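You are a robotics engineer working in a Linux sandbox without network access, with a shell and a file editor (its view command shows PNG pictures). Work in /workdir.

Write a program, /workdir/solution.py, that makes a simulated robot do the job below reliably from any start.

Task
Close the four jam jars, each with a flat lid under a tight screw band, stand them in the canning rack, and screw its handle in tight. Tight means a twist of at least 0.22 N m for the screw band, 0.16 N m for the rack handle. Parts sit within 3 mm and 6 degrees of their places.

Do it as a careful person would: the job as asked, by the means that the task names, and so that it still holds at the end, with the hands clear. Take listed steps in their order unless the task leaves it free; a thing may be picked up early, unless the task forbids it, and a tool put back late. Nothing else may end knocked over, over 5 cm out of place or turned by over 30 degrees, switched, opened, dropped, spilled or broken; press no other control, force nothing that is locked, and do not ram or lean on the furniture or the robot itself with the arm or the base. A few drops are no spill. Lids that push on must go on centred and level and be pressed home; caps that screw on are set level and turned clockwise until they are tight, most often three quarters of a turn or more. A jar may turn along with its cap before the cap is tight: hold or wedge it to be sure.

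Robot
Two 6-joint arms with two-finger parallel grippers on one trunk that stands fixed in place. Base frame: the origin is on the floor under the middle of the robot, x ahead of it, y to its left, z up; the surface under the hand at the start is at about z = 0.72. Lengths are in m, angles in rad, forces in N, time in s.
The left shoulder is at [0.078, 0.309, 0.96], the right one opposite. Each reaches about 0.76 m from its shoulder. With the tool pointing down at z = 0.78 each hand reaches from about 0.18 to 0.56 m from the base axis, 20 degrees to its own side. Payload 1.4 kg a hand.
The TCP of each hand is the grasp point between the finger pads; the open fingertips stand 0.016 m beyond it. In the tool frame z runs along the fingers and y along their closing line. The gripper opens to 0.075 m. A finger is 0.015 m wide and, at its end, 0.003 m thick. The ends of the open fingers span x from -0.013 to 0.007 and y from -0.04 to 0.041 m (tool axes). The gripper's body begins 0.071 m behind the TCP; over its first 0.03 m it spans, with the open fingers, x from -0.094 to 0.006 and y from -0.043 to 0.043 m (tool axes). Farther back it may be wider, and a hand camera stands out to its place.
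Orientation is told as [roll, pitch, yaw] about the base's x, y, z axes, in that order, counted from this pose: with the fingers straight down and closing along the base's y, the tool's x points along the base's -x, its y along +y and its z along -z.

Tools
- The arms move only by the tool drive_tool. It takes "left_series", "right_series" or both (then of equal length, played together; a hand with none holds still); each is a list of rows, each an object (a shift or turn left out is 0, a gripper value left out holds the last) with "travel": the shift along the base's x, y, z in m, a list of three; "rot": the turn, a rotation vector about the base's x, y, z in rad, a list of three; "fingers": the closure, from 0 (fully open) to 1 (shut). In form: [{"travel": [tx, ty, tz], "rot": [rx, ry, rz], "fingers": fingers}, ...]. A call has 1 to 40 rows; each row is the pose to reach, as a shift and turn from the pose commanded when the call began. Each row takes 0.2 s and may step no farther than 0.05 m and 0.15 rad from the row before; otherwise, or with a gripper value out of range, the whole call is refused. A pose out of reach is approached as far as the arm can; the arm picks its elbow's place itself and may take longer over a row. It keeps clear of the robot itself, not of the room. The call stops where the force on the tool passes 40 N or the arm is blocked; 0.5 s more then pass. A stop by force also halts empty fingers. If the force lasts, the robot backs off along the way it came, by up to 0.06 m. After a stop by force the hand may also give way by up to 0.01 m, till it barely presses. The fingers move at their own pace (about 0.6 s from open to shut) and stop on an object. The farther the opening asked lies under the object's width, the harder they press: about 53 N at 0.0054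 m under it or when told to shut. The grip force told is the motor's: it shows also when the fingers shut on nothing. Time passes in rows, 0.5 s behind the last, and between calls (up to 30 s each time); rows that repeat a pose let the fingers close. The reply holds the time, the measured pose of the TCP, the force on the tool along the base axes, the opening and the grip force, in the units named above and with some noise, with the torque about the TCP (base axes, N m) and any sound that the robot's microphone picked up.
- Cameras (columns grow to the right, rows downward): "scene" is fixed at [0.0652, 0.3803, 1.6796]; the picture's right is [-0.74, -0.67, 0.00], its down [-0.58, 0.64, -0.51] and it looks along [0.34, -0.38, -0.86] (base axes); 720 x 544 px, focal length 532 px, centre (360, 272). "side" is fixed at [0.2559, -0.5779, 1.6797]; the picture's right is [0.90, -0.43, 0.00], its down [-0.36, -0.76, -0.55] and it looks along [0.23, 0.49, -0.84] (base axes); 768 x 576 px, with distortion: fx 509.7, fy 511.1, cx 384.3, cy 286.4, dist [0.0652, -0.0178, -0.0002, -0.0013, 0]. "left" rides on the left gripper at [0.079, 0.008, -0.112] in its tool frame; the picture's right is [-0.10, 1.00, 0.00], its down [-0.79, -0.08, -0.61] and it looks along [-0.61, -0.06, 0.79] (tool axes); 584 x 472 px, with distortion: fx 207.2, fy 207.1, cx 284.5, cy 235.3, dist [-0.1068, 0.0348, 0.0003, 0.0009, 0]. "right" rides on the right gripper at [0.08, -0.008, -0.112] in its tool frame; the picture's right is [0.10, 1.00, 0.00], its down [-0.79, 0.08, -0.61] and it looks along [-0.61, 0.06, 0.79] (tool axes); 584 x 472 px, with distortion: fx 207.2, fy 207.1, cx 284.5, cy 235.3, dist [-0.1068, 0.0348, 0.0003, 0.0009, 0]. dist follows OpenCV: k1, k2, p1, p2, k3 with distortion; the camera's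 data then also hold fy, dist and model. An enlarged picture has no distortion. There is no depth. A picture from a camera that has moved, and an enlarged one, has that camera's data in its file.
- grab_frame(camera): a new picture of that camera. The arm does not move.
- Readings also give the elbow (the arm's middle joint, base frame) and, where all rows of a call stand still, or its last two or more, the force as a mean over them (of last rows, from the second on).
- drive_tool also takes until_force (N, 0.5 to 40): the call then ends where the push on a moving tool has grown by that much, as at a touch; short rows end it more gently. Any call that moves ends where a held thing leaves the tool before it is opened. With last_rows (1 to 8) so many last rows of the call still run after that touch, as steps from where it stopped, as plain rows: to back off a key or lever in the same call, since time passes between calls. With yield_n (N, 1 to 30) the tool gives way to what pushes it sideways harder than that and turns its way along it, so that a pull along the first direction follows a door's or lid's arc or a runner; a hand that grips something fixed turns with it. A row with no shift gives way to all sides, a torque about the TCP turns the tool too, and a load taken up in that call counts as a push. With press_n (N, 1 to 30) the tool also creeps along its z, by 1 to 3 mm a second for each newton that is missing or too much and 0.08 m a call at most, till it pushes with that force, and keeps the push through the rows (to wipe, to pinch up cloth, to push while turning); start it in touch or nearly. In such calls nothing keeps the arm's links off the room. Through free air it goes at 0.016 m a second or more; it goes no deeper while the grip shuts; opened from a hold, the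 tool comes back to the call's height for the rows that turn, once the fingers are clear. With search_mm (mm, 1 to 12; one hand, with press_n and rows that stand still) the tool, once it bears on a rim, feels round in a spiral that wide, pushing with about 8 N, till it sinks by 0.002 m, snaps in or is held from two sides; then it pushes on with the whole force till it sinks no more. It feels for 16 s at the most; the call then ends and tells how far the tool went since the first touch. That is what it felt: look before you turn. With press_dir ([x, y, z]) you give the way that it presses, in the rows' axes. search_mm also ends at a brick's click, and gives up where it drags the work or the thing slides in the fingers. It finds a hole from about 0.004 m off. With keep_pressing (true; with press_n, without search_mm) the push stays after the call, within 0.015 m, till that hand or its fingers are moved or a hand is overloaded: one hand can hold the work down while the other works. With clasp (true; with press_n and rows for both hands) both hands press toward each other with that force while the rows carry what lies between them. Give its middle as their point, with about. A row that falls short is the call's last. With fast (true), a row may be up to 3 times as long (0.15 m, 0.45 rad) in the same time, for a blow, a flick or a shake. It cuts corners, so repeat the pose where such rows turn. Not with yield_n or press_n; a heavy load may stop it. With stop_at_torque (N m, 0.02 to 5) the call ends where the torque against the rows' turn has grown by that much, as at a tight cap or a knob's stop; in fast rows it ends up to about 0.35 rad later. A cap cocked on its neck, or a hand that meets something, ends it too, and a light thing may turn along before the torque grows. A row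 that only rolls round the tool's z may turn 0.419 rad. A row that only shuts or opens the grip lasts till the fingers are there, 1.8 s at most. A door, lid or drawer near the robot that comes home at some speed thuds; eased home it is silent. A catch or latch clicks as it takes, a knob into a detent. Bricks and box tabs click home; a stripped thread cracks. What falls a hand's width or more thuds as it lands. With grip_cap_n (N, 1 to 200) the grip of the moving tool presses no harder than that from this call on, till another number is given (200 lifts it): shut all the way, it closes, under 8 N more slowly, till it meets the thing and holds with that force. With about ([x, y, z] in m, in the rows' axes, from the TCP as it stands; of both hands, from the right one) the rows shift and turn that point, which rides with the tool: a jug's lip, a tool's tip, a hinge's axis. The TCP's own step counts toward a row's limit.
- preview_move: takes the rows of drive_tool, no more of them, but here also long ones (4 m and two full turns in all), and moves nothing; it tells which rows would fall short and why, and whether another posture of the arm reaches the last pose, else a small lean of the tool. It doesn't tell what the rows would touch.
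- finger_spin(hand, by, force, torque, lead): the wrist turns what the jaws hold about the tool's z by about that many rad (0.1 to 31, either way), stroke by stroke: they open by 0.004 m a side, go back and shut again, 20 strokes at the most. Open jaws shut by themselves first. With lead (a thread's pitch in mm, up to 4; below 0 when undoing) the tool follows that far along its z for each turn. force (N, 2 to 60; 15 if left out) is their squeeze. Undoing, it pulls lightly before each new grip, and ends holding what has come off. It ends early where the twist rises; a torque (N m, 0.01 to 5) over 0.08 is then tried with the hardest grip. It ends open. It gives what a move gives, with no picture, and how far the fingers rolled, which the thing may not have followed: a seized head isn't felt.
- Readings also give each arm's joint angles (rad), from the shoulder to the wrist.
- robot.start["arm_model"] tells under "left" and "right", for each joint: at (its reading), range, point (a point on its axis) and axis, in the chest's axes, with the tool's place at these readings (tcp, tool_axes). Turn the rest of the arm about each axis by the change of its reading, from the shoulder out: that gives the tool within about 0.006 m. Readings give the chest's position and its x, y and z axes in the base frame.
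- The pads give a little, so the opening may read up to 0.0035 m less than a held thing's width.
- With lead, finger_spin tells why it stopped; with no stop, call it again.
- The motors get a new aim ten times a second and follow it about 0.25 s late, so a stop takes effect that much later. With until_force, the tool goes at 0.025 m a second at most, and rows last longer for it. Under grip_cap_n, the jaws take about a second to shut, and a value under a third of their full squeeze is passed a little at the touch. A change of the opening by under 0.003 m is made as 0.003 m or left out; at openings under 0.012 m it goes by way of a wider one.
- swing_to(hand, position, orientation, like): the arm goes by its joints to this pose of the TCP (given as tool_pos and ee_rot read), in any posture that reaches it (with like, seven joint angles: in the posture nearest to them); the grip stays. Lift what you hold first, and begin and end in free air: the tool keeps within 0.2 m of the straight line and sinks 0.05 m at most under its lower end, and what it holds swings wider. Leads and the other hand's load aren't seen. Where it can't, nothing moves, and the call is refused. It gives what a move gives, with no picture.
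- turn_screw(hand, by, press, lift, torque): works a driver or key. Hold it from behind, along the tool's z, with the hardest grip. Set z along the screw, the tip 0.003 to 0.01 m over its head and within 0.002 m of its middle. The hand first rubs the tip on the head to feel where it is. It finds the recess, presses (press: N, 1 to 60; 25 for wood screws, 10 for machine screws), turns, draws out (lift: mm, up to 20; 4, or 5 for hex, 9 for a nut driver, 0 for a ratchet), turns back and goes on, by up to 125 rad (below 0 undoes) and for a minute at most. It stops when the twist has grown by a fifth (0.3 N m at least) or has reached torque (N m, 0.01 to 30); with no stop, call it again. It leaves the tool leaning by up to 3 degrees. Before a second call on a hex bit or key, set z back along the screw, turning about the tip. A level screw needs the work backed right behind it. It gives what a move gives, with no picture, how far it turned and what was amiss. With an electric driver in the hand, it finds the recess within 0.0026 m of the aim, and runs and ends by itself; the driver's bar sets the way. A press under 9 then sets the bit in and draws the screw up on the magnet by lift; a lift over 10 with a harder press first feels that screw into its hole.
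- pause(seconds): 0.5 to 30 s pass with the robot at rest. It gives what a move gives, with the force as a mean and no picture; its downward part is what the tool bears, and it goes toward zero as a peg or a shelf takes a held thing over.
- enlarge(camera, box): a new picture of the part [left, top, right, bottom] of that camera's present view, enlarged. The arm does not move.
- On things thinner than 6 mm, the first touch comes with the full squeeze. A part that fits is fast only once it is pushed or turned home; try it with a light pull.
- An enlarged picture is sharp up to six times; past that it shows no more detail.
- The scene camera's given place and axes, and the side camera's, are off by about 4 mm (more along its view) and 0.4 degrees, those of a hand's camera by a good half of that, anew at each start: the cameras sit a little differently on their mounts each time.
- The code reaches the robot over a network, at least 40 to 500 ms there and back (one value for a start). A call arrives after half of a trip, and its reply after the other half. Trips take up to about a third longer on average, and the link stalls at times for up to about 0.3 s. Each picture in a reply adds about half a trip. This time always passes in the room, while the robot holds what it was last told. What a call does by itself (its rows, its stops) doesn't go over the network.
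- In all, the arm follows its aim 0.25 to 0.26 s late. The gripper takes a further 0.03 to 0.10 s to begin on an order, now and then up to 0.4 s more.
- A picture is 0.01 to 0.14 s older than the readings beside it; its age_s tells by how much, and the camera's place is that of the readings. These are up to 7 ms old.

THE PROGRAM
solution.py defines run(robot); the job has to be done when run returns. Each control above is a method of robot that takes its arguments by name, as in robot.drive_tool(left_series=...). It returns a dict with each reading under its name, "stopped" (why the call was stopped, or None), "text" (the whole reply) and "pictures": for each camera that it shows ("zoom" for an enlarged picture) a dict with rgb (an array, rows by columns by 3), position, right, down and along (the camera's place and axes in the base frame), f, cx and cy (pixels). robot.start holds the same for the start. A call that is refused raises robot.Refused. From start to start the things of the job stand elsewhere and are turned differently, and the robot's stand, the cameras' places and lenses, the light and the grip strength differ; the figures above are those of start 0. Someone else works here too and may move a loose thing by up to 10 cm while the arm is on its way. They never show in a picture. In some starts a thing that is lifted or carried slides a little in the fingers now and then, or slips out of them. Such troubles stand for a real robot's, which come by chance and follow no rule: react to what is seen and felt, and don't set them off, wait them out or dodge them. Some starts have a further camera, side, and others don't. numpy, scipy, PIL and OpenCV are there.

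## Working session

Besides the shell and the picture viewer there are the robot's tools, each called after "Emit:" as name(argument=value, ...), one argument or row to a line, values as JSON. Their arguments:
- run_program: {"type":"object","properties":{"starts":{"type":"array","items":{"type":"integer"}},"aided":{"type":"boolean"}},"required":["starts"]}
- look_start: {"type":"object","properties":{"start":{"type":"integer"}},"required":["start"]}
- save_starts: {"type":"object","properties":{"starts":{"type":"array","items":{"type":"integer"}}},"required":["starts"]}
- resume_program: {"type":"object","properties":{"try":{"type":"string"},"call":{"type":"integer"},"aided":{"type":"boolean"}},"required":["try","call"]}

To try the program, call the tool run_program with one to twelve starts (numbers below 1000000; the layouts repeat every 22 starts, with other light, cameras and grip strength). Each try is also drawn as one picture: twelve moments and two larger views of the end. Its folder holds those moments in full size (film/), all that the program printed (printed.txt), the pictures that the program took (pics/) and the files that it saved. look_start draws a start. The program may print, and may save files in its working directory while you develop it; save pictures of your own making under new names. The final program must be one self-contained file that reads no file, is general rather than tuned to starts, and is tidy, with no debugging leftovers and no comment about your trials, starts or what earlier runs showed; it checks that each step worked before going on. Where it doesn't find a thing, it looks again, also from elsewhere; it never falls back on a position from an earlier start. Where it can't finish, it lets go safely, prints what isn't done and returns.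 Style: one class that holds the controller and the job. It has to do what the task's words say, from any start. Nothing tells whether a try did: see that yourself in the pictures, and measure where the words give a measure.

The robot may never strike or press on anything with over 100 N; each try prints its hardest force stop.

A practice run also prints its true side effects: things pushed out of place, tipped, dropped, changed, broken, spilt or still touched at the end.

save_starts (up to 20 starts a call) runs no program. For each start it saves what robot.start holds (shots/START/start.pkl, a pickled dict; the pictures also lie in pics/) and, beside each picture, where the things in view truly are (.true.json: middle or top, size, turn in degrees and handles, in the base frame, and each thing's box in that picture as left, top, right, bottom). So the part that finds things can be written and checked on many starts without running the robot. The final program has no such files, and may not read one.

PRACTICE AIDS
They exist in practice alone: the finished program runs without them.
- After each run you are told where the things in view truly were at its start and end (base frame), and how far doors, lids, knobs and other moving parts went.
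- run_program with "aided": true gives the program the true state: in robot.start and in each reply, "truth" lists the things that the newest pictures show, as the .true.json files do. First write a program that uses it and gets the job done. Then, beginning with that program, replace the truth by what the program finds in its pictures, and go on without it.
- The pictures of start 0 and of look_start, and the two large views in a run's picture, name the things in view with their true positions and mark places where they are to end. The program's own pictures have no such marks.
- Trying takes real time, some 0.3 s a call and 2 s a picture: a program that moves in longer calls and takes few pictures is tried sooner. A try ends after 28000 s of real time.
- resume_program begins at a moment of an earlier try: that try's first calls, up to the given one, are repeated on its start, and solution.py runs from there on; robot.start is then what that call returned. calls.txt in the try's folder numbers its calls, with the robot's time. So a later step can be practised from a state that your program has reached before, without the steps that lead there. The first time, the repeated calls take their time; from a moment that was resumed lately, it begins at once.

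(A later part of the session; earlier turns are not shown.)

```bash
cd /workdir && cat src/e_world.py src/e_z_find.py
```

```text
# ---------------------------------------------------------------- the things

BODIES = {
    "jar": [(0.028, -0.033, 0.018), (0.0255, 0.018, 0.033)],
    "lid": [(0.025, -0.002, 0.002)],
    "band": [(0.0285, -0.007, 0.007)],
    "handle": [(0.008, -0.051, -0.033), (0.005, -0.033, 0.025), (0.016, 0.025, 0.051)],
    "pedestal": [(0.016, -0.011, -0.002)],
    "rack": [(0.098, -0.004, 0.0), (0.01, 0.0, 0.022)],
}
RINGS = 0.044 * np.array([(1, 1, 0), (-1, 1, 0), (-1, -1, 0), (1, -1, 0)])
LOOSE = ("jar", "band", "lid", "handle")
BARE, LIDDED, BANDED = range(3)
# how high over a jar's middle a lid lies, a band rests on its thread and a band is home
LID_SEAT, BAND_START, BAND_SEAT = 0.033, 0.036, 0.030
# how high over the rack's plate the handle's middle is when it rests on its thread, and when it is home
HANDLE_START, HANDLE_SEAT = 0.063, 0.059
# the shape that a thing is known by, and the least contrast that counts
MARKS = {"jar": (JAR, 0.3), "lid": (LID, 0.3), "band": (BAND, 0.5), "handle": (HANDLE, 0.3), "rack": (HOLES, 0.45)}


class Thing:
    """A part of the job: its kind and pose, and for a jar how far its closing has got."""

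    def __init__(self, kind, pose, stage=BARE):
        self.kind, self.pose = kind, pose
        self.stage, self.cap, self.screwed, self.tight = stage, LID_SEAT, 0.0, False

    @property
    def place(self):
        return self.pose[:3, 3]

    @property
    def axis(self):
        return self.pose[:3, 2]

    @property
    def upright(self):
        return self.axis[2] > 0.98

    @property
    def extent(self):
        return {"board": 0.2, "rack": 0.1}.get(self.kind, 0.055)

    @property
    def pinch(self):
        if self.stage == BANDED and self.upright:
            return PINCH["closed jar"]._replace(height=self.cap)
        if self.kind == "handle" and not self.upright:
            return PINCH["handle"]._replace(gap=0.044)
        if self.kind == "lid":
            free = self.place[2] - (BOARD_Z if self.place[2] > BOARD_Z - 0.002 else TABLE_Z)
            return PINCH["lid"]._replace(depth=float(np.clip(0.0165 - free, 0.0095, 0.0145)))
        return PINCH[self.kind]._replace(length=0.066 * (self.kind == "jar" and self.stage == BARE))

    @property
    def foot(self):
        """The middle of its lower end, in its own frame."""
        return BODIES[self.kind][0][1] * UP

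    def mark(self):
        """The shape to know it by, the least contrast that counts, and how far along its axis the shape sits."""
        if self.stage == BANDED and self.axis[2] < 0.8:
            return BANDED_JAR, 0.32, 0.0
        if self.kind == "handle" and self.upright:
            return HANDLE, 0.22, 0.0
        return (*MARKS[(self.kind, "lid", "band")[self.stage]], self.cap if self.stage else 0.0)

    def slack(self):
        """How far a look may correct its place and its axes, as it rests."""
        if self.kind == "rack":
            rise, lean, spin = 0.002, 1e-4, 0.05
        elif self.kind == "jar" and self.upright:
            rise, lean, spin = 0.003 if self.stage else 0.0004, 0.01 if self.stage == BANDED else 1e-4, 1e-4
        elif self.kind == "handle" and self.upright:
            rise, lean, spin = 0.0007, 0.01, 1e-4
        elif self.kind == "jar" and abs(self.axis[2]) < 0.02:
            rise, lean, spin = 0.0004, 1e-4, 0.08
        else:
            rise, lean, spin = 0.002, *[0.01 if self.upright else 0.05] * 2
        return np.array([0.005, 0.005, rise, lean, lean, spin])

    def match(self, places, turns, views, slack, width=0.003, tries=4, stay=0.0):
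        """The pose near one of these that fits the views best, and how plainly it shows: from 1 up it counts."""
        shape, least, height = self.mark()
        pose, score = search(shape, places + height * turns[:, :, 2], turns, views, slack, width, tries, stay * least)
        return shifted(pose, -height * pose[:3, 2]), score / least

    def around(self, pose, views, slack, wider=1, stay=0.0):
        """Matches it within so many times the slack of a pose; the handle swings about its knob."""
        lever = PINCH["handle"].height * (self.kind == "handle")
        count, width = (1500, 0.003) if np.max(wider) > 1 else (200, 0.002)
        places, turns = scatter(shifted(pose, lever * pose[:3, 2]), slack * wider, count)
        return self.match(places - lever * turns[:, :, 2], turns, views, slack, width, stay=stay)

    def follow(self, pose, views, slack, wider, stay):
        """Matches it near a pose and, unless it shows plainly there, also so many times farther off."""
        near = self.around(pose, views, slack, stay=stay)
        far = near if near[1] > 1.5 else self.around(pose, views, slack, wider)
        return far if far[1] > near[1] + 0.3 else near

    def either_way(self, pose, plainness, views, slack):
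        """A jar's glass looks much the same end for end: gives the better of the two matches."""
        if self.mark()[0] not in (JAR, BANDED_JAR) or plainness > 2.1:
            return pose, plainness
        other = self.match(*scatter(pose @ frame(np.zeros(3), DOWN), 1.4 * np.array(slack), 200), views, slack)
        return other if other[1] > plainness + 0.03 + 0.35 * pose[2, 2] else (pose, plainness)

    def locate(self, views):
        """Looks for it where it was and round about, and takes on its pose; tells how plainly it shows, or 0."""
        before, slack = self.pose, self.slack()
        pose, plainness = self.follow(before, views, slack, [5, 5, 1, 3, 3, 3], 10)
        pose, plainness = self.either_way(pose, plainness, views, slack)
        if plainness < 1:
            return 0.0
        if self.stage == BANDED and self.upright:
            band = carry(pose, self.cap * UP)
            self.cap = self.cap if self.tight else band[2] - before[2, 3]
            pose = frame(band - self.cap * UP, np.eye(3))
        if self.kind != "handle" and between(pose[:3, 2], UP) < 0.05:
            pose = frame(pose[:3, 3], align(pose[:3, 2], UP) @ pose[:3, :3])
        turn = pose[:3, :3] if self.kind == "rack" else align(before[:3, 2], pose[:3, 2]) @ before[:3, :3]
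        self.pose = frame(pose[:3, 3], turn)
        return plainness

    def cylinders(self):
        """(middle, radius, half height) of the cylinders that it fills, in its own frame."""
        solids = [((low + high) / 2 * UP, r, (high - low) / 2) for r, low, high in BODIES[self.kind]]
        if self.kind == "rack":
            solids += [(ring + 0.0155 * UP, 0.034, 0.0155) for ring in RINGS]
        if self.stage > BARE:
            solids.append((0.029 * UP, 0.0285 if self.stage > LIDDED else 0.025, 0.007))
        return solids

    def corners(self, margin=0.0):
        """Points on the rims of its cylinders, in its own frame."""
        ring = heading(np.arange(12) * np.pi / 6)
        return np.vstack([middle + (r + margin) * ring + end * (half + margin) * UP
                          for middle, r, half in self.cylinders() for end in (-1, 1)])

    def hulls(self):
        """The corners of the convex pieces that hide what lies behind it, in its own frame."""
        if self.kind != "band":
            return [self.corners(0.001)]
        wall = box((0.019, 0.0305), 0, (-0.008, 0.008)) @ rot(np.arange(13)[:, None] * np.pi / 6 * UP)
        return np.hstack([wall[:-1], wall[1:]])

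    def distance(self, points):
        """How far points lie outside it."""
        local = (points - self.place) @ self.pose[:3, :3]
        if self.kind == "board":
            return box_distance(np.maximum(local, local * [-1, -1, 1]) - BOARD_HALF)
        return np.min([box_distance(np.stack([np.linalg.norm((local - middle)[..., :2], axis=-1) - r,
                                              np.abs(local[..., 2] - middle[2]) - half], -1))
                       for middle, r, half in self.cylinders()], 0)


def box_distance(beyond):
    return np.linalg.norm(np.maximum(beyond, 0), axis=-1) + np.minimum(beyond.max(-1), 0)


def clearance(poses, balls, things, floor=TABLE_Z):
    """How far balls that ride on each pose stay from the table and from the things."""
    points = poses[:, None, :3, 3] + balls[:, :3] @ poses[:, :3, :3].transpose(0, 2, 1)
    least = (points[..., 2] - floor - balls[:, 3]).min(1)
    for thing in things:
        near = np.sum((points - thing.place) ** 2, -1) < (thing.extent + balls[:, 3] + 0.03) ** 2
        if near.any():
            free = np.full(near.shape, np.inf)
            free[near] = thing.distance(points[near])
            least = np.minimum(least, (free - balls[:, 3]).min(1))
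    return least


# where on its axis a thing is pinched, how far beyond the TCP that is, its width, the opening, the squeeze,
# how far the hand may be tilted from its axis, and its length if it can be taken end to end
Pinch = namedtuple("Pinch", "height depth width gap force tilt length", defaults=(0.0,))
PINCH = {"jar": Pinch(0.005, 0.005, 0.055, OPEN, 45, 2.8), "closed jar": Pinch(0.03, 0.009, 0.0555, OPEN, 200, 0.9),
         "lid": Pinch(0.0, 0.0095, 0.049, 0.068, 15, 0.8), "band": Pinch(0.0, 0.012, 0.0555, OPEN, 30, 0.8),
         "handle": Pinch(0.037, 0.005, 0.031, 0.056, 200, 2.4)}
# how a thing can rest on the table: the height of its middle and its tilt
RESTING = {"jar": [(0.033, 0.0), (0.028, np.pi / 2)], "lid": [(0.002, 0.0)], "band": [(0.007, 0.0)],
           "handle": [(0.0135, 1.47)]}
STEP = np.radians(7.5)
AROUND = STEP * np.arange(48)
TILTS = STEP * np.r_[-19.5:-17.9:0.25, -17:18, 18:19.6:0.25]


def grips(pinch, turns=None):
    """The hand's poses in a thing's frame: by tilt from its axis, and by the angle round it.

    Something flat is taken with the lower corners of the fingertips, and a jar from below by its lower end.
    """
    if turns is None:
        turns = hand_turn(AROUND, TILTS[np.abs(TILTS) <= pinch.tilt, None])
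        if pinch.length:
            turns = np.vstack([turns, hand_turn(AROUND, np.pi / 2, [[np.pi / 2], [-np.pi / 2]])])
    from_below = (turns[..., 2, 2:] > 0.72) * (pinch.length > 0)
    depth = np.where(from_below, 0.011, pinch.depth)
    corner = -0.004 * np.clip(turns[..., 2, :1] / 0.3, -1, 1) * (pinch.depth > 0.0125)
    point = (corner - 0.001) * [1, 0, 0] + depth * UP
    height = np.where(endwise(turns)[..., None], 0.0, pinch.height - 0.025 * from_below)
    return frame(height * UP - (turns @ point[..., None])[..., 0], turns)


def endwise(grip):
    """Tells whether a hand, given in a thing's frame, closes along the thing's axis."""
    return np.abs(grip[..., 2, 1]) > 0.7


def centred(grip):
    """A thing's pose in the hand once the fingers have closed on it."""
    axis = grip[:3, 2]
    square = unit(axis * ([0, 1, 0] if endwise(grip.T) else [1, 0, 1]))
    return frame(grip[:3, 3] * [1, 0, 1], align(axis, square) @ grip[:3, :3])


def spun(pose, angles):
    """A pose, turned about its own axis."""
    return pose @ frame(np.zeros(3), rot(np.asarray(angles)[..., None] * UP))


def way_out(poses):
    """The direction in which open fingers leave a thing: upward, but across their closing line."""
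    closing = poses[..., :3, 1]
    return unit(UP - closing[..., 2:] * closing)


PECKS = np.vstack([np.zeros(3), 0.002 * heading(np.radians([0, 120, 240, 300, 60, 180]))])
# the hand's model is so much larger than the hand
LEEWAY = 0.001
BAND_TURN, BAND_TWIST, HANDLE_PITCH, LAG = np.radians(540), 0.6, 0.001, 0.04


# ---------------------------------------------------------------- finding things

AREA, MARGIN, CELL = np.array([[0.22, -0.62], [0.8, 0.38]]), 0.08, 0.003
# a way to rest: the least and most height of the middle, the least and most tilt, and how unlikely it is
Rest = namedtuple("Rest", "low high least most odd", defaults=(0, 0, 0))
# how a thing is looked for: its kind and stage, how far along its axis its blob lies, the steps in colour that
# make the blob, as (inner radius, outer radius, cue), and its ways to rest
Form = namedtuple("Form", "kind stage height steps rests")
RING = [(0.014, 0.024, cue(light=-1.5)), (0.024, 0.036, STEEL), (0.012, 0.036, STEEL)]
DISC = [(0.016, 0.032, 1.2 * BRASS), (0.008, 0.032, 1.2 * BRASS)]
CAP = [(0.014, 0.025, BRASS), (0.024, 0.036, STEEL)]
RED, BALL = [(0.016, 0.044, cue(red=1.0, light=-0.35))], [(0.007, 0.024, KNOB)]
STANDING = [Rest(0.753, 0.753), Rest(0.769, 0.769)]
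FALLEN = [Rest(0.7475, 0.7475, 1.57, 1.57, 0.1), Rest(0.7635, 0.7635, 1.57, 1.57, 0.1),
          Rest(0.747, 0.77, 0.2, 1.9, 0.2), Rest(0.753, 0.757, np.pi, np.pi, 0.3)]
FORMS = [Form("jar", BANDED, 0.037, CAP, [Rest(0.75, 0.756), Rest(0.766, 0.772)]),
         Form("jar", BANDED, 0.0, RED, FALLEN), Form("jar", LIDDED, 0.035, DISC, STANDING),
         Form("jar", BARE, 0.0, RED, STANDING + FALLEN),
         Form("band", BARE, 0.007, RING, [Rest(0.727, 0.727), Rest(0.743, 0.743), Rest(0.73, 0.75, 0.1, 0.7, 0.15),
                                          Rest(0.785, 0.797, 0, 0.5, 0.15)]),
         Form("lid", BARE, 0.0, DISC, [Rest(0.722, 0.722), Rest(0.738, 0.738), Rest(0.747, 0.747),
                                       Rest(0.725, 0.749, 0, 0.6, 0.3), Rest(0.785, 0.79, 0, 0.2, 0.15)]),
         Form("handle", BARE, 0.038, BALL, [Rest(0.73, 0.752, 1.35, 1.55, 0.1), Rest(0.73, 0.752, 1.2, 1.85, 0.15),
                                            Rest(0.762, 0.785, 0.1, 0.9, 0.2)])]


def leads(form, view):
    """Places where the view shows a blob of this form, with their strengths."""
    x, y = np.meshgrid(*(np.arange(a - MARGIN, b + MARGIN, CELL) for a, b in AREA.T), indexing="ij")
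    places = np.stack([x, y, form.rests[0].high + 0.004 + form.height * (not form.rests[0].most) + 0 * x], -1)
    pixels = view.project(places)[0]
    across = view.pose[:3, :2].T if form.steps is RED or form.steps is BALL else np.eye(3)[:2]
    slopes = np.stack([view.project(places + 0.01 * way)[0] - pixels for way in across], -1) / 0.01
    strength = np.zeros(x.shape, np.float32)
    for inner, outer, colour in form.steps:
        level = np.where(view.clear, view.features @ colour[:4], np.nan).astype(np.float32)
        for way in heading(AROUND[::3])[:, :2]:
            step = slopes[..., 0] * way[0] + slopes[..., 1] * way[1]
            inside, outside = (view.read(level, pixels + r * step)[..., 0] for r in (inner, outer))
            strength += np.nan_to_num(np.clip(inside - outside, -0.3, 1)) / (16 * len(form.steps))
    strength = cv2.GaussianBlur(strength, (0, 0), form.steps[0][0] / CELL / (2 if form.steps is RED else 20))
    peaks = (strength > 0.3) & (strength >= cv2.dilate(strength, np.ones((13, 13))))
    return list(zip(strength[peaks], places[peaks]))


def resting_poses(form, rest, place, eye, spread):
    """Poses in one way of resting in which the blob of a form would be seen near a place.

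    A lying jar's label may leave only the jam at its bottom in view.
    """
    random, (low, high, least, most, _) = np.random.default_rng(0), rest
    count = (700 if 0 < most < np.pi else 150) * (3 if spread > 0.015 else 1)
    turns = rot(random.uniform(least, most, (count, 1)) * heading(random.uniform(0, 2 * np.pi, count)))
    labelled = spread > 0.015 and 0 < most < np.pi
    blob = turns[:, :, 2] * (form.height - labelled * random.uniform(0, 0.018, (count, 1)))
    sight = (place - eye) / (place - eye)[2]
    places = place + sight * (random.uniform(low, high, count) + blob[:, 2] - place[2])[:, None] - blob
    return places + random.uniform(-spread, spread, places.shape) * [1, 1, 0], turns


def best_views(views, place, count=3):
    """The views that show a place largest, each from another standpoint."""
    chosen, round_it = [], place + 0.02 * SIDES
    for view in sorted(views, key=lambda view: dist(view.eye, place) / view.f / unit(view.eye - place)[2]):
        if view.shows(view.project(round_it)[0]).sum() > 2 and all(dist(view.eye, v.eye) > 0.02 for v in chosen):
            chosen.append(view)
    return chosen[:count]


def unrest(thing, known):
    """How far a thing would hang in the air, lack something to lean on, or stick in the table or in what is known."""
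    corners = carry(thing.pose, thing.corners())
    gaps = np.sort([np.min(corners[:, 2]) - TABLE_Z, *(other.distance(corners).min() for other in known)])
    flattest, most = {"jar": (0.1, 0.003), "handle": (0.4, 0.015)}.get(thing.kind, (1, 0))
    lacking = min(gaps[1] - 0.004, most) if flattest < abs(thing.axis[2]) < 0.99 else 0
    return max(gaps[0] - (0.012 if thing.kind == "lid" else 0.004), -0.004 - gaps[0], lacking, 0)


def explain(form, views, known, place, eye, spread):
    """The thing of this form that best explains a blob, as (plainness, thing)."""
    options = []
    for rest in form.rests:
        places, turns = resting_poses(form, rest, place, eye, spread)
        thing = Thing(form.kind, frame(places[0], turns[0]), form.stage)
        lean, tilted = min(rest.most - rest.least, 0.05) + 1e-4, 0 < rest.most < np.pi
        slack = [0.007, 0.007, 0.0005 + (rest.high - rest.low) / 10, lean, lean, 0.1 if tilted else 1e-4]
        thing.pose, plainness = thing.match(places, turns, views, slack, 0.004, 4 if tilted else 1)
        if tilted:
            thing.pose, plainness = thing.either_way(thing.pose, plainness, views, slack)
        outside = dist(thing.place[:2], np.clip(thing.place[:2], *AREA))
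        options.append((plainness - rest.odd - 60 * unrest(thing, known) - 12 * outside, thing))
        if form.steps is RED and len(options) == 2 and max(options, key=first)[0] > 1.75:
            break
    return max(options, key=first)


def find(form, views, known, most):
    """What looks like this form at its most telling blobs, as (plainness, thing)."""
    found, tried = [], []
    spread = 0.018 if form.steps is RED else 0.5 * form.steps[0][0] + 0.003
    blobs = [(strength, place, view.eye) for view in views for strength, place in leads(form, view)]
    for _, place, eye in sorted(blobs, key=first, reverse=True):
        showing, sight = best_views(views, place), unit(place - eye)
        if len(found) == most or not showing or any(dist(np.cross(sight, at - place)) < near for at, near in tried):
            continue
        best = explain(form, showing, known, place, eye, spread)
        blob = carry(best[1].pose, form.height * UP)
        if best[0] > 0.6 and (best[0] < 1.5 or not best[1].upright):
            showing = best_views(views, blob) or showing
            again = explain(form, showing, known, blob, eye, 0.002 if best[0] > 1.2 else spread)
            best = max(best, again, key=first)
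        tried += [(place, 0.024), (carry(best[1].pose, form.height * UP), 0.024)] if best[0] > 1.2 else [(place, 0.015)]
        found.append(best)
    return found


def find_board(known, views):
    """A board's pose: the known one, unless another in its neighbourhood fits the views clearly better."""
    slack, guess = [0.03, 0.03, 1e-4, 1e-4, 1e-4, 0.2], frame(known[:3, 3], np.eye(3))
    top = board_outline(SIDES[:0], cue(grey=1.8, light=0.8))
    rough, _ = search(top, *scatter(guess, [0.11, 0.11, 0, 0, 0, 0.7], 3000), views, slack, 0.012, 6)
    options = []
    for view in best_views(views, rough[:3, 3]):
        outline = board_outline(SIDES[SIDES @ carry(inverse(rough), view.eye) > 0.2], cue(0, 0, 0.6, 0.3, 1.2))
        options += [search(outline, *scatter(rough, [0.02, 0.02, 0, 0, 0, 0.02], 600), [view], slack, 0.002),
                    (known, judge(outline, known, [view]) + 0.15)]
    return max(options, key=itemgetter(1), default=[known])[0]
```

```bash
cd /workdir && cat src/g_cal.py src/h_see.py
```

```text
    # ---- calibrating

    def park(self, arm):
        """Takes the hand up and out to its own side."""
        bearing = 1.2 * arm.side
        rest = frame(arm.shoulder + 0.27 * heading(bearing) - 0.01 * UP, hand_turn(bearing, 0.0))
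        if dist(arm.pose[:3, 3], rest[:3, 3]) > 0.03:
            self.travel(arm, rest)

    def find_rack(self, least):
        """Finds the rack with the scene's camera; gives its pose as that tells it."""
        middle = frame([0.52, -0.05, RACK_Z], np.eye(3))
        view = self.look(None, middle[:3, 3], 0.7)
        level = np.array([0.02, 0.02, 1e-4, 1e-4, 1e-4, 1e-4])
        pose, _ = search(PLATE, *scatter(middle, [0.22, 0.28, 0, 0, 0, 0], 4000), [view], level, 0.012, 6)
        view = self.look(None, pose[:3, 3], 0.25)
        pose, _ = search(PLATE, *scatter(pose, [0.01, 0.01, 0, 0, 0, 0], 200), [view], level)
        poses = scatter(frame(pose[:3, 3], self.rack.pose[:3, :3]), [0.002, 0.002, 0, 0, 0, np.pi / 4], 3000)
        pose, score = search(HOLES, *poses, [view], [0.01, 0.01, 0.005, 0.006, 0.006, 0.05], 0.002)
        if score < least:
            raise Trouble("the rack isn't seen")
        self.rack.pose = frame(np.r_[pose[:2, 3], RACK_Z], align(pose[:3, 2], UP) @ pose[:3, :3])
        return pose

    def prepare(self):
        """Sets the scene's camera and then the arms right by the rack."""
        seen = self.find_rack(0.45)
        self.scene = self.rack.pose @ inverse(seen) @ self.scene
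        for arm in self.arms:
            arm.ready = arm.ready or self.calibrate(arm)
            if not arm.ready:
                raise Trouble(f"the {arm.name} hand's camera doesn't find the rack")
        beside = [(0.535, self.rack.place[1] + 0.285 * side, BOARD_Z - BOARD_HALF[2]) for side in (1, -1)]
        self.things += [Thing("board", frame(place, np.eye(3))) for place in beside]

    def outlooks(self, arm, place):
        """Many poses high over the work from which the hand's camera sees a place."""
        low, high = [-0.15, 0.24, 0.89, -0.1, -1.6, -0.9], [0.85, 0.6, 0.98, 0.75, 1.6, 0.9]
        aside, reach, height, tilt, spin, skew = self.random.uniform(low, high, (20000, 6)).T
        bearing = arm.bearing(place) + arm.side * aside
        places = arm.shoulder * [1, 1, 0] + reach[:, None] * heading(bearing) + height[:, None] * UP
        poses = frame(places, hand_turn(bearing + skew, tilt, spin - skew))
        joints, cameras = arm.joints_for(poses), poses @ arm.eye
        x, y, depth = np.einsum("ni,nij->jn", place - cameras[:, :3, 3], cameras[:, :3, :3])
        away = np.sqrt(x ** 2 + y ** 2 + depth ** 2)
        return poses[(arm.room(joints) > 0.2) & (arm.body_room(joints) > 0.02) & (0.3 < places[:, 0])
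                     & (places[:, 0] < 0.56) & (away < 0.38) & (arm.side * places[:, 1] > -0.08)
                     & (np.abs(x) < 0.85 * depth) & (-0.8 * depth < y)
                     & (y < np.where(np.abs(x) < 0.6 * depth, -0.2, 0.2) * depth)
                     & (cameras[:, 2, 3] - place[2] > 0.6 * away)]

    def stations(self, arm, place, count):
        """Outlooks on a place that are unlike each other."""
        poses = self.outlooks(arm, place)
        if not len(poses):
            return []
        joints = arm.joints_for(poses) * [3, 2, 2, 1.5, 1.5, 1]
        chosen = [int(np.argmin(np.linalg.norm(joints - joints.mean(0), axis=1)))]
        while len(chosen) < count:
            chosen.append(int(np.argmax(np.linalg.norm(joints[:, None] - joints[chosen], axis=-1).min(1))))
        return poses[chosen]

    def calibrate(self, arm):
        """Learns where the hand truly is, from the rack and the fingertips as its camera sees them."""
        arm.sightings, fingertips = [], []
        for station in self.stations(arm, self.rack.place, 12):
            self.travel(arm, station)
            here = arm.pose @ arm.mount()
            if len(fingertips) < 3:
                view = self.look(arm, arm.pose[:3, 3], 0.1, bare=True)
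                view.pose = inverse(here) @ view.pose
                fingertips.append(view)
            doubt = (0.035, 0.12, 0.12) if len(arm.sightings) < 3 else (0.015, 0.04, 0.04)
            pose, score = fit_rack([self.look(arm, self.rack.place, 0.25)], self.rack.pose, *doubt)
            if score > 0.55:
                arm.sightings.append((arm.joints + arm.play, inverse(here) @ pose, self.rack.pose))
                misses = arm.calibrate()
                if misses.max() > 4:
                    del arm.sightings[int(np.argmax(misses))]
            if len(arm.sightings) >= 8:
                break
        slack = np.array([0.007, 0.004, 0.007, 0.001, 0.001, 0.001])
        tips, _ = search(finger_outline(arm.gap), *scatter(np.eye(4), slack, 300), fingertips, slack, 0.002)
        arm.usual[12:15], arm.doubt[12:15] = -tips[:3, 3], 0.0007
        self.park(arm)
        return len(arm.sightings) >= 6 and arm.calibrate().max() < 4

    # ---- keeping track of the things

    def parts(self, kind):
        return [thing for thing in self.things if thing.kind == kind]

    def pose_of(self, thing):
        return next((arm.pose @ arm.grip for arm in self.arms if arm.held is thing), thing.pose)

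    def unhidden(self, view, subject=None):
        """A view without the known things that may stand before a subject; with none, without them all."""
        depth = np.inf if subject in (None, self.rack) else dist(view.eye, self.pose_of(subject)[:3, 3])
        before = [thing for thing in self.things if thing is not subject and thing.kind in LOOSE
                  and dist(view.eye, self.pose_of(thing)[:3, 3]) < depth]
        return view.without(carry(self.pose_of(thing), hull) for thing in before for hull in thing.hulls())

    def look_at(self, thing, source):
        size = {"rack": 0.25, "handle": 0.16}.get(thing.kind, 0.12)
        return self.unhidden(self.look(source, self.pose_of(thing)[:3, 3], size), thing)

    def lose(self, thing, doubt=False):
        """Forgets where a thing is; with doubt, it may never have been there."""
        if thing in self.things and thing is not self.rack:
            self.things.remove(thing)
            self.lost.append(thing)
            self.ghosts += [thing] * doubt

    def stand(self, thing):
        """Sets an upright jar's pose down on the table, the rack or a board; its band stays as high as it is."""
        if thing.kind == "jar" and thing.upright:
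            ground = BOARD_Z if thing.place[2] > 0.762 else TABLE_Z
            level = 0.033 + (RACK_Z if dist(thing.place[:2], self.rack.place[:2]) < 0.09 else ground)
            if thing.stage == BANDED:
                thing.cap = np.clip(thing.cap + thing.place[2] - level, BAND_SEAT, BAND_START)
            thing.pose = frame(np.r_[thing.place[:2], level], np.eye(3))

    def sight(self, thing, arm):
        """Finds a thing's exact pose with the hand's camera."""
        for again in (False, True):
            if again:
                self.rise(arm, 0.025)
            if thing.locate([self.look_at(thing, arm)]):
                return
        self.lose(thing, doubt=True)
        raise Trouble(f"the {thing.kind} isn't where it should be")

    def check_grip(self, arm):
        """Sees how the thing lies in the fingers."""
        if abs(arm.gap - arm.pinch.width) > 0.004:
            raise Trouble(f"the {arm.held.kind} has slipped")
        view = self.look_at(arm.held, arm)
        view.pose = inverse(arm.pose) @ view.pose
        slack = np.array([0.004, 0.001, 0.004, 0.005, 0.02, 0.005])
        grip, plainness = arm.held.follow(arm.grip, [view], slack, [3, 1, 3, 1, 20, 1], 30)
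        if plainness > 1:
            arm.grip = frame(grip[:3, 3], align(arm.grip[:3, 2], grip[:3, 2]) @ arm.grip[:3, :3])

    def vantages(self, arm, foot):
        """Two poses, far apart, from which the other hand's camera sees past this hand and the jars to a point."""
        helper = self.other(arm)
        poses = self.outlooks(helper, (foot + self.rack.place) / 2)
        poses = poses[clearance(poses, hand_balls(OPEN), [arm]) > 0.035]
        sights = (poses @ helper.eye)[:, :3, 3] - foot
        rays = foot + np.linspace(0.1, 1, 19)[:, None, None] * sights
        gaps = [arm.distance(rays) - 0.008, *(jar.distance(rays + 0.015 * UP) for jar in self.parts("jar"))]
        gaps = np.min(gaps, (0, 1), initial=0.002)
        free = np.argsort(-gaps, kind="stable")[:300]
        sights, gaps = unit(sights[free]), gaps[free]
        merit = np.abs(np.cross(sights[:, None], sights)[..., 2]) + 40 * (gaps[:, None] + gaps)
        return poses[free[list(np.unravel_index(np.argmax(merit), merit.shape))]] if len(free) else []

    def gauge(self, arm):
        """Measures from several sides how the thing in the hand stands to the rack; gives where its foot is."""
        helper, thing, views = self.other(arm), arm.held, []
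        stations = self.vantages(arm, carry(arm.pose @ arm.grip, thing.foot))
        for source, station in [(None, None), (arm, None), *((helper, pose) for pose in stations)]:
            with suppress(Trouble):
                if station is not None:
                    self.travel(helper, station)
                rack = copy(self.rack)
                if rack.locate([self.look_at(self.rack, source)]):
                    views.append(self.look_at(thing, source))
                    views[-1].pose = inverse(arm.pose) @ self.rack.pose @ inverse(rack.pose) @ views[-1].pose
        self.park(helper)
        if len(views) < 2:
            raise Trouble("the rack isn't where it was")
        slack = np.array([0.005, 0.004, 0.005, 0.04, 0.08, 0.04])
        grip, plainness = thing.around(arm.grip, views, slack, [1.5, 1, 1.5, 1.5, 6.5, 1.5])
        if plainness < 1.2:
            raise Trouble(f"the {thing.kind} isn't seen in the hand")
        arm.grip = frame(grip[:3, 3], align(arm.grip[:3, 2], grip[:3, 2]) @ arm.grip[:3, :3])
        return carry(arm.pose @ arm.grip, thing.foot)

    def missing(self, kind):
        """How many things of a kind are neither known nor on a jar."""
        used = sum(jar.stage >= {"lid": LIDDED, "band": BANDED}.get(kind, np.inf) for jar in self.parts("jar"))
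        return (1 if kind == "handle" else 4) - used - len(self.parts(kind))

    def confirm(self, thing, views):
        """Tells whether a thing may still be about where it was; one that has shifted is followed."""
        views, probe = [self.unhidden(view, thing) for view in views], copy(thing)
        showing = views[1:2] if thing is self.rack else best_views(views, thing.place)
        covered = thing.kind == "jar" and any(dist(part.place, thing.place + BAND_START * UP) < 0.02
                                              for part in self.parts("lid") + self.parts("band"))
        if covered or not showing:
            return True
        if not probe.locate(showing):
            return False
        if dist(probe.place, thing.place) > 0.012 or thing is self.rack:
            thing.pose = probe.pose
        return True

    def finds(self, kind, views):
        """What looks like a missing thing of a kind, as (merit, thing).

        A find counts for less where such a thing was wrongly taken to be, or as a jar that has shed a screwed band.
        """
        lost = [thing for thing in self.lost if thing.kind == kind]
        highest = max([BARE] + [thing.stage + 1 for thing in lost])
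        closed = kind == "jar" and sum(thing.screwed > 0 for thing in lost) >= self.missing(kind)
        found = [item for form in FORMS if form.kind == kind and form.stage <= highest
                 for item in find(form, [self.unhidden(view) for view in views], self.obstacles(),
                                  self.missing(kind) + 3)]
        if kind == "handle":
            handle = Thing(kind, shifted(self.rack.pose, HANDLE_START * UP))
            showing = best_views([self.unhidden(view, handle) for view in views], handle.place)
            found.append((1.3 * handle.locate(showing) if showing else 0, handle))
        if closed:
            found = [(plainness + (0.15 if thing.stage == BANDED else -0.55), thing) for plainness, thing in found
                     if thing.stage == BANDED or thing.upright]
        ghosts = [ghost.place for ghost in self.ghosts if ghost.kind == kind]
        return [(plainness - 0.25 * sum(dist(thing.place, ghost) < 0.02 for ghost in ghosts), thing)
                for plainness, thing in found if plainness > 1]

    def seek(self, kind, views, least):
        """Adds to what is known the missing things of a kind that the views show so plainly."""
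        for merit, thing in sorted(self.finds(kind, views), key=lambda item: -item[0] - 0.3 * item[1].stage):
            apart = all(dist(thing.place, other.place) > 0.04 for other in self.parts(kind))
            if merit > least and apart and self.missing(kind) > 0:
                self.adopt(thing)

    def adopt(self, thing):
        """Takes a find for real; it is the nearest lost thing of its kind, and as far screwed as that was."""
        lost = [old for old in self.lost if old.kind == thing.kind]
        self.things.append(thing)
        self.stand(thing)
        if thing.kind == "lid" and not lost and thing.upright and 0.744 < thing.place[2] < 0.75:
            self.things.append(Thing("pedestal", thing.pose))
        if lost:
            was = min(lost, key=lambda old: dist(old.place, thing.place) + 0.1 * abs(old.stage - thing.stage))
            self.lost.remove(was)
            if was.stage == thing.stage == BANDED or (thing.kind == "handle" and self.mounted(thing)):
                thing.screwed, thing.tight = was.screwed, was.tight
                thing.cap = was.cap if was.tight else thing.cap

    def glance(self, arm, place):
        """Wide pictures of a place from two standpoints of the hand's camera."""
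        views = []
        for station in self.stations(arm, place, 3)[::2]:
            self.travel(arm, station)
            views.append(self.look(arm, place, 0.42))
        self.park(arm)
        return views

    def survey(self):
        """Checks that everything is where it is thought to be, and looks for what is not."""
        views = [self.look(None, np.array([0.5, y, BOARD_Z]), 0.5) for y in (-0.42, -0.1, 0.22)]
        before = self.rack.pose
        riders = [*filter(self.racked, self.parts("jar")), *filter(self.mounted, self.parts("handle"))]
        if not self.confirm(self.rack, views):
            self.find_rack(0.2)
        for rider in riders:
            rider.pose = self.rack.pose @ inverse(before) @ rider.pose
        for kind in LOOSE[::-1]:
            for thing in self.parts(kind):
                if thing in self.obstacles() and not self.confirm(thing, views):
                    self.lose(thing)
        for attempt, least in enumerate((1.3, 1.15, -np.inf)):
            if not any(self.missing(kind) > 0 for kind in LOOSE):
                return
            places = [thing.place for thing in self.lost[-2:] if not attempt]
            for place in places or [board.place - [0.12 * attempt, 0, 0] for board in self.parts("board")]:
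                free = [arm for arm in self.arms if not arm.held] or self.arms
                views += self.glance(min(free, key=lambda arm: dist(arm.shoulder, place)), place)
            for board in self.parts("board"):
                board.pose = find_board(board.pose, views)
            for kind in LOOSE:
                if self.missing(kind) > 0 and (kind == "jar" or attempt == 2 or not self.missing("jar")):
                    self.seek(kind, views, least)
```

```bash
cd /workdir && cat src/i_pick.py
```

```text
    # ---- planning

    def ease(self, arm, poses, gap, things):
        """How easily the hand takes each pose and leaves it again: 1 is freely, 0 hardly, -0.1 not at all."""
        flat = poses.reshape(-1, 4, 4)
        ease, balls = np.full(len(flat), 1.1), hand_balls(gap)
        for rise in (0.0, 0.05, 0.02):
            able = np.flatnonzero(ease > -0.1)
            stops = frame(flat[able, :3, 3] + way_out(flat[able]) * rise, flat[able, :3, :3])
            joints = arm.joints_for(stops)
            room = arm.room(joints)
            ease[able] = np.min([ease[able], (room - 0.06) / 0.4, 1 + 0.1 * room], 0)
            keep = ease[able] > -0.1
            if not keep.any():
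                break
            free = clearance(stops[keep], balls, things) + self.leeway
            ease[able[keep]] = np.min([ease[able[keep]], free / 0.01, arm.body_room(joints[keep]) / 0.015], 0)
        return np.minimum(ease, ease * arm.steadiness(arm.joints_for(flat))).reshape(poses.shape[:-2])

    def comfort(self, arm, thing, pose, *left_out):
        """How well each grip suits a thing at a pose: the easier and the more upright the better."""
        local = grips(thing.pinch)
        hands = pose @ local
        ease = self.ease(arm, hands, thing.pinch.gap, self.obstacles(thing, *left_out))
        lean, roll = np.arccos(-hands[..., 2, 2].clip(-1, 1)), np.abs(hands[..., 2, 1])
        return np.where(ease > 0, ease - 0.6 * lean - roll - 0.5 * endwise(local), -np.inf)

    def free_spots(self, thing):
        """Places on the table before the robot, and how far each is from everything else."""
        x, y = np.meshgrid(np.arange(0.29, 0.39, 0.02), np.arange(-0.46, 0.29, 0.02))
        places = np.stack([x, y, TABLE_Z + 0.01 + 0 * x], -1).reshape(-1, 3)
        free = np.min([other.distance(places) + 0.03 * (other.kind in ("board", "rack"))
                       for other in self.things if other is not thing], 0)
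        return places * [1, 1, 0], free

    def rests(self, thing):
        """Poses in which a thing can be put down on the way, to be taken anew."""
        places, free = self.free_spots(thing)
        merit = np.minimum(free, 0.12) - 0.3 * np.abs(places[:, 0] - 0.33)
        spots = [places[np.argmax(merit - 0.4 * np.abs(places[:, 1] - y))] for y in (-0.3, -0.15, 0.0, 0.15, 0.3)]
        others = [other for other in self.obstacles(thing) if other.kind in LOOSE]
        pedestals = [pedestal.pose for pedestal in self.parts("pedestal") if thing.kind == "lid"
                     and all(other.distance(pedestal.place) > 0.028 for other in others)]
        return pedestals + [frame(spot + (TABLE_Z + height) * UP, rot(tilt * heading(bearing)))
                            for spot in spots for height, tilt in RESTING[thing.kind]
                            for bearing in (AROUND[::6] if tilt else AROUND[:1])]

    def placings(self, arm, goal, *left_out):
        """The hand's poses that have what it holds at a goal, spun about its own axis, and how easy each is."""
        hands = spun(goal, AROUND) @ inverse(arm.grip)
        return hands, self.ease(arm, hands, arm.pinch.gap, self.obstacles(*left_out))

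    def route(self, thing, goal, *left_out, stops=0):
        """How best to take a thing to a goal with so many stops: (merit, arm, pose of the hand, first stop)."""
        best, vias = (-np.inf, None, None, None), self.rests(thing) if stops else []
        ahead = {arm: self.comfort(arm, thing, goal, *left_out).max(1) for arm in self.arms}
        ends = [(goal, ahead, np.inf)]
        resting = [{arm: self.comfort(arm, thing, via).max(1) for arm in self.arms} for via in vias]
        for _ in range(stops):
            ends = [(via, here, max(min(np.minimum(here[arm], there[arm]).max(), onward)
                                    for _, there, onward in ends for arm in self.arms))
                    for via, here in zip(vias, resting)]
        for arm in self.arms:
            taking = self.comfort(arm, thing, thing.pose)
            for end, there, onward in ends:
                legs = np.array(np.broadcast_arrays(taking, there[arm][:, None], min(onward, 1.1)))
                merit = legs.min(0) + 0.2 * legs.sum(0) + self.random.normal(0, 0.03 * self.troubles, taking.shape)
                if merit.max() > best[0]:
                    hand = thing.pose @ grips(thing.pinch)[np.unravel_index(np.argmax(merit), merit.shape)]
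                    best = (merit.max(), arm, hand, end)
        return best

    # ---- picking and placing

    def fetch(self, things, goal, *left_out):
        """Picks up the handiest of some things for a goal and gives the arm; None if it was only relayed."""
        for arm in self.arms:
            if arm.held in things:
                return arm if self.placings(arm, goal, *left_out)[1].max() > -0.1 else self.stow(arm)
        for stops in range(3):
            plans = [(*self.route(thing, goal, *left_out, stops=stops), thing) for thing in things]
            merit, arm, hand, end, thing = max(plans, key=lambda plan: plan[0])
            if merit > -np.inf:
                self.take(arm, thing, hand)
                return self.put(arm, end) if stops else arm
        raise OutOfReach(things)

    def take(self, arm, thing, hand):
        """Looks at a thing from close by and picks it up."""
        self.park(self.other(arm))
        self.stow(arm)
        turn = (inverse(thing.pose) @ hand)[:3, :3]
        for _ in range(3):
            self.travel(arm, shifted(hand, 0.04 * way_out(hand)), thing.pinch.gap)
            expected = thing.pose
            self.sight(thing, arm)
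            hand = thing.pose @ grips(thing.pinch, turn)
            if dist(thing.place, expected[:3, 3]) < 0.008 and between(thing.axis, expected[:3, 2]) < 0.15:
                return self.grasp(arm, thing, hand)
            if self.ease(arm, hand, thing.pinch.gap, self.obstacles(thing)) <= -0.1:
                break
        raise Trouble(f"the {thing.kind} isn't where it was")

    def grasp(self, arm, thing, hand):
        pinch = thing.pinch
        if endwise(inverse(thing.pose) @ hand):
            pinch = pinch._replace(width=pinch.length)
        self.glide(arm, hand, 0.25)
        if self.settle(arm, hand, (0, 0, pinch.depth), (0.0015, 0.0015, 0.0015)) > 0.006:
            self.lose(thing)
            raise Trouble(f"the hand doesn't get to the {thing.kind}")
        if thing.kind == "lid" and pinch.depth > 0.0125:
            self.glide(arm, shifted(arm.pose, -0.003 * UP), 0.1)
        self.fingers(arm, 0, pinch.force)
        if abs(arm.gap - pinch.width) > 0.004:
            self.lose(thing, doubt=True)
            raise Trouble(f"the fingers missed the {thing.kind}")
        arm.held, arm.pinch, arm.grip = thing, pinch, centred(inverse(arm.pose) @ thing.pose)

    def bring(self, arm, goal, rise, target=None):
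        """Takes what is in the hand high over a goal, and sees how it lies and where the goal's target is."""
        hands, ease = self.placings(arm, goal, target)
        if ease.max() <= -0.1:
            raise Trouble(f"no room to put the {arm.held.kind}")
        merit = ease + (ease > 0) - np.abs(hands[:, 2, 1]) - 0.6 * hands[:, 2, 2]
        best = np.argmax(np.where(ease > -0.1, merit, -np.inf))
        goal = spun(goal, AROUND[best])
        aside = -0.02 * hands[best, :3, 0] * [1, 1, 0] * (target is not None and target.kind == "jar")
        self.travel(arm, shifted(hands[best], aside + (rise + 0.025) * UP))
        self.check_grip(arm)
        if not target:
            return goal
        before = target.pose
        self.sight(target, arm)
        if dist(target.place, before[:3, 3]) > 0.012:
            raise Trouble(f"the {target.kind} isn't where it was")
        return target.pose @ inverse(before) @ goal

    def guide(self, arm, stops, pace):
        """Takes what the hand holds through these poses."""
        hands = [arm.pose, *(stop @ inverse(arm.grip) for stop in stops)]
        self.move(arm, np.vstack([self.line(arm, a, b) for a, b in zip(hands, hands[1:])]), pace)

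    def hover(self, arm, pose):
        """Comes down to a pose with what the hand holds, and gets its lower end exactly there."""
        self.guide(arm, [shifted(pose, 0.012 * UP), pose], 0.2)
        self.centre(arm, pose)

    def centre(self, arm, pose):
        self.settle(arm, pose @ inverse(arm.grip), carry(arm.grip, arm.held.foot), (0.0005, 0.0005, 0.0015))

    def put(self, arm, goal, short=0.0):
        """Sets what the hand holds down, or lets go of it so far over its place."""
        over = self.bring(arm, shifted(goal, short * UP), 0.004)
        self.guide(arm, [shifted(over, 0.016 * UP), shifted(over, 0.004 * UP)], 0.2)
        if arm.held.kind == "lid":
            self.centre(arm, shifted(over, 0.002 * UP))
        self.guide(arm, [shifted(over, -0.001 * UP)], 0.1)
        thing = self.release(arm)
        thing.pose = frame(np.r_[thing.place[:2], goal[2, 3]], over[:3, :3])
        self.sight(thing, arm)

    def stow(self, arm):
        """Frees the hand of what it holds, in whichever way that can be put down."""
        if arm.held:
            plans = [(rest[2, 2] - 400 * short + 9 * min(self.placings(arm, shifted(rest, short * UP))[1].max(), 0.3),
                      rest, short) for rest in self.rests(arm.held) for short in (0.0, 0.007)]
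            self.put(arm, *max(plans, key=first)[1:])

    def set_down(self, arm):
        """Lowers what the hand still holds as far as there is room, and lets go of it."""
        if arm.held:
            path = arm.feasible(self.line(arm, arm.pose, shifted(arm.pose, -0.3 * UP)))
            free = np.cumprod(clearance(arm.pose_at(path), self.bulk(arm), self.obstacles()) > 0) > 0
            self.move(arm, [arm.joints, *path[free]], 0.3)
            self.release(arm)

    def insert(self, arm, goal, rise, sink, pecks):
        """Lowers what the hand holds from over a goal into it, trying a little aside where it lands on a rim.

        Tells whether it went in, which is when it sank by so much.
        """
        self.hover(arm, shifted(goal, rise * UP))
        for aside in PECKS[:pecks]:
            over = shifted(goal, aside + rise * UP)
            if aside.any():
                self.guide(arm, [over], 0.1)
                self.centre(arm, over)
            self.guide(arm, [shifted(over, -(sink + 0.005) * UP)], 0.1)
            if (arm.pose @ arm.grip)[2, 3] < over[2, 3] - sink:
                self.guide(arm, [shifted(goal, aside - 0.001 * UP)], 0.15)
                return True
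            self.guide(arm, [over], 0.1)
        return False

    def relax(self, arm):
        if arm.straining:
            with suppress(Trouble):
                self.move(arm, [arm.joints], 0.5)

    def release(self, arm, gap=None):
        """Opens the fingers and takes the hand up and away; gives what it held."""
        self.relax(arm)
        thing, arm.held = arm.held, None
        thing.pose = arm.pose @ arm.grip
        self.stand(thing)
        self.fingers(arm, gap or arm.pinch.gap)
        self.move(arm, arm.feasible(self.line(arm, arm.pose, shifted(arm.pose, 0.035 * way_out(arm.pose)))), 0.4)
        return thing

    # ---- screwing

    def strokes(self, arm, thing):
        """The best pose to take an upright thing in for a clockwise stroke, and how long that stroke is."""
        hands = thing.pose @ grips(thing.pinch._replace(tilt=0.8))
        ease = self.ease(arm, hands, thing.pinch.gap, self.obstacles(thing))
        ahead = np.minimum.accumulate([np.roll(ease, k, 1) for k in range(26)])
        steps = np.sum(ahead > 0, 0) - 1
        merit = steps + 0.25 * ahead.clip(0).sum(0) - 15 * np.arccos(-hands[..., 2, 2].clip(-1, 1))
        best = np.unravel_index(np.argmax(np.where(steps > 0, merit, -np.inf)), merit.shape)
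        return hands[best], max(steps[best], 0) * STEP

    def regrip(self, arm, thing):
        """Takes an upright thing, turned back as far as the arm allows; gives the stroke that is free."""
        if arm.held:
            self.release(arm)
        hand, stroke = self.strokes(arm, thing)
        if not stroke:
            raise Trouble(f"no room to turn the {thing.kind}")
        self.take(arm, thing, hand)
        return stroke

    def turn(self, arm, seat, by, push, step=np.pi):
        """Turns what the hand holds clockwise about an upright axis, in steps; tells if the hand is held back.

        The wrist is a spring: where it lags behind its aim by LAG, it twists with a quarter of a newton metre.
        """
        self.move(arm, [arm.joints], 0.5, push=push)
        start = arm.pose @ arm.grip
        start = frame(np.r_[seat[:2], start[2, 3]], align(start[:3, 2], UP) @ start[:3, :3])
        path = arm.feasible(arm.joints_for(spun(start, np.linspace(0, -by, 2 + int(by / 0.1))) @ inverse(arm.grip)))
        for piece in np.array_split(path, max(1, round(len(path) * 0.1 / step))):
            self.move(arm, piece, 0.8, push=push)
            if self.lag(arm, piece[-1]) > LAG:
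                return True
        return False

    @staticmethod
    def lag(arm, joints):
        return rotvec(arm.pose[:3, :3] @ arm.pose_at(joints)[:3, :3].T)[2]

    def meeting(self, arm):
        """Poses for the hand that holds a jar by its band and for the other one to hold its glass."""
        helper, count = self.other(arm), 40000
        low, high = [0.3, -0.2, 0.81, -0.4, -0.4, 0, 0, 1.4], [0.42, 0.2, 0.95, 0.4, 0.4, 6.3, 6.3, 1.75]
        *place, pitch, roll, spin, around, tilt = np.random.default_rng(0).uniform(low, high, (count, 8)).T
        jars = frame(np.transpose(place), euler("XYZ", pitch, roll, spin))
        turns = hand_turn(around, np.where(np.arange(count) % 2, tilt, -tilt))
        sides = jars @ frame(-0.008 * UP - turns @ [-0.001, 0, 0.003], turns)
        stops = [(helper, sides), (arm, jars @ inverse(arm.grip)), (arm, spun(jars, -0.5) @ inverse(arm.grip)),
                 (helper, sides @ frame(-0.06 * UP, np.eye(3)))]
        able, ease = np.arange(count), np.ones(count)
        for hand, poses in stops:
            ease[able] = np.minimum(ease[able], (hand.room(hand.joints_for(poses[able])) - 0.1) / 0.25)
            able = able[ease[able] > 0]
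        for hand, poses in stops:
            free = clearance(poses[able], self.bulk(hand), self.obstacles())
            free = np.minimum(free, hand.body_room(hand.joints_for(poses[able])))
            ease[able] = np.minimum(ease[able], (free - 0.01) / 0.015)
        for _, poses in stops[1:3]:
            free = clearance(arm.pose @ inverse(poses[able]) @ sides[able], hand_balls(OPEN), [arm], floor=-1.0)
            ease[able] = np.minimum(ease[able], (free - 0.008) / 0.012)
        merit = np.where(ease > 0, ease - 6 * jars[:, 2, 3] - 0.8 * np.hypot(pitch, roll), -np.inf)
        best = int(np.argmax(merit))
        if ease[best] <= 0:
            raise Trouble("no room for both hands")
        return stops[1][1][best], sides[best]

    def strain(self, arm, twist):
        """Twists what the hand holds until it turns no more; gives the twist that the wrist then bears."""
        for _ in range(14):
            before = arm.pose
            self.move(arm, [arm.joints], 0.3, twist=twist)
            axis = (arm.pose @ arm.grip)[:3, 2]
            if abs(rotvec(arm.pose[:3, :3] @ before[:3, :3].T) @ axis) < 0.005 or arm.room(arm.joints) < 0.15:
                break
        return float(arm.torque @ axis)
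```

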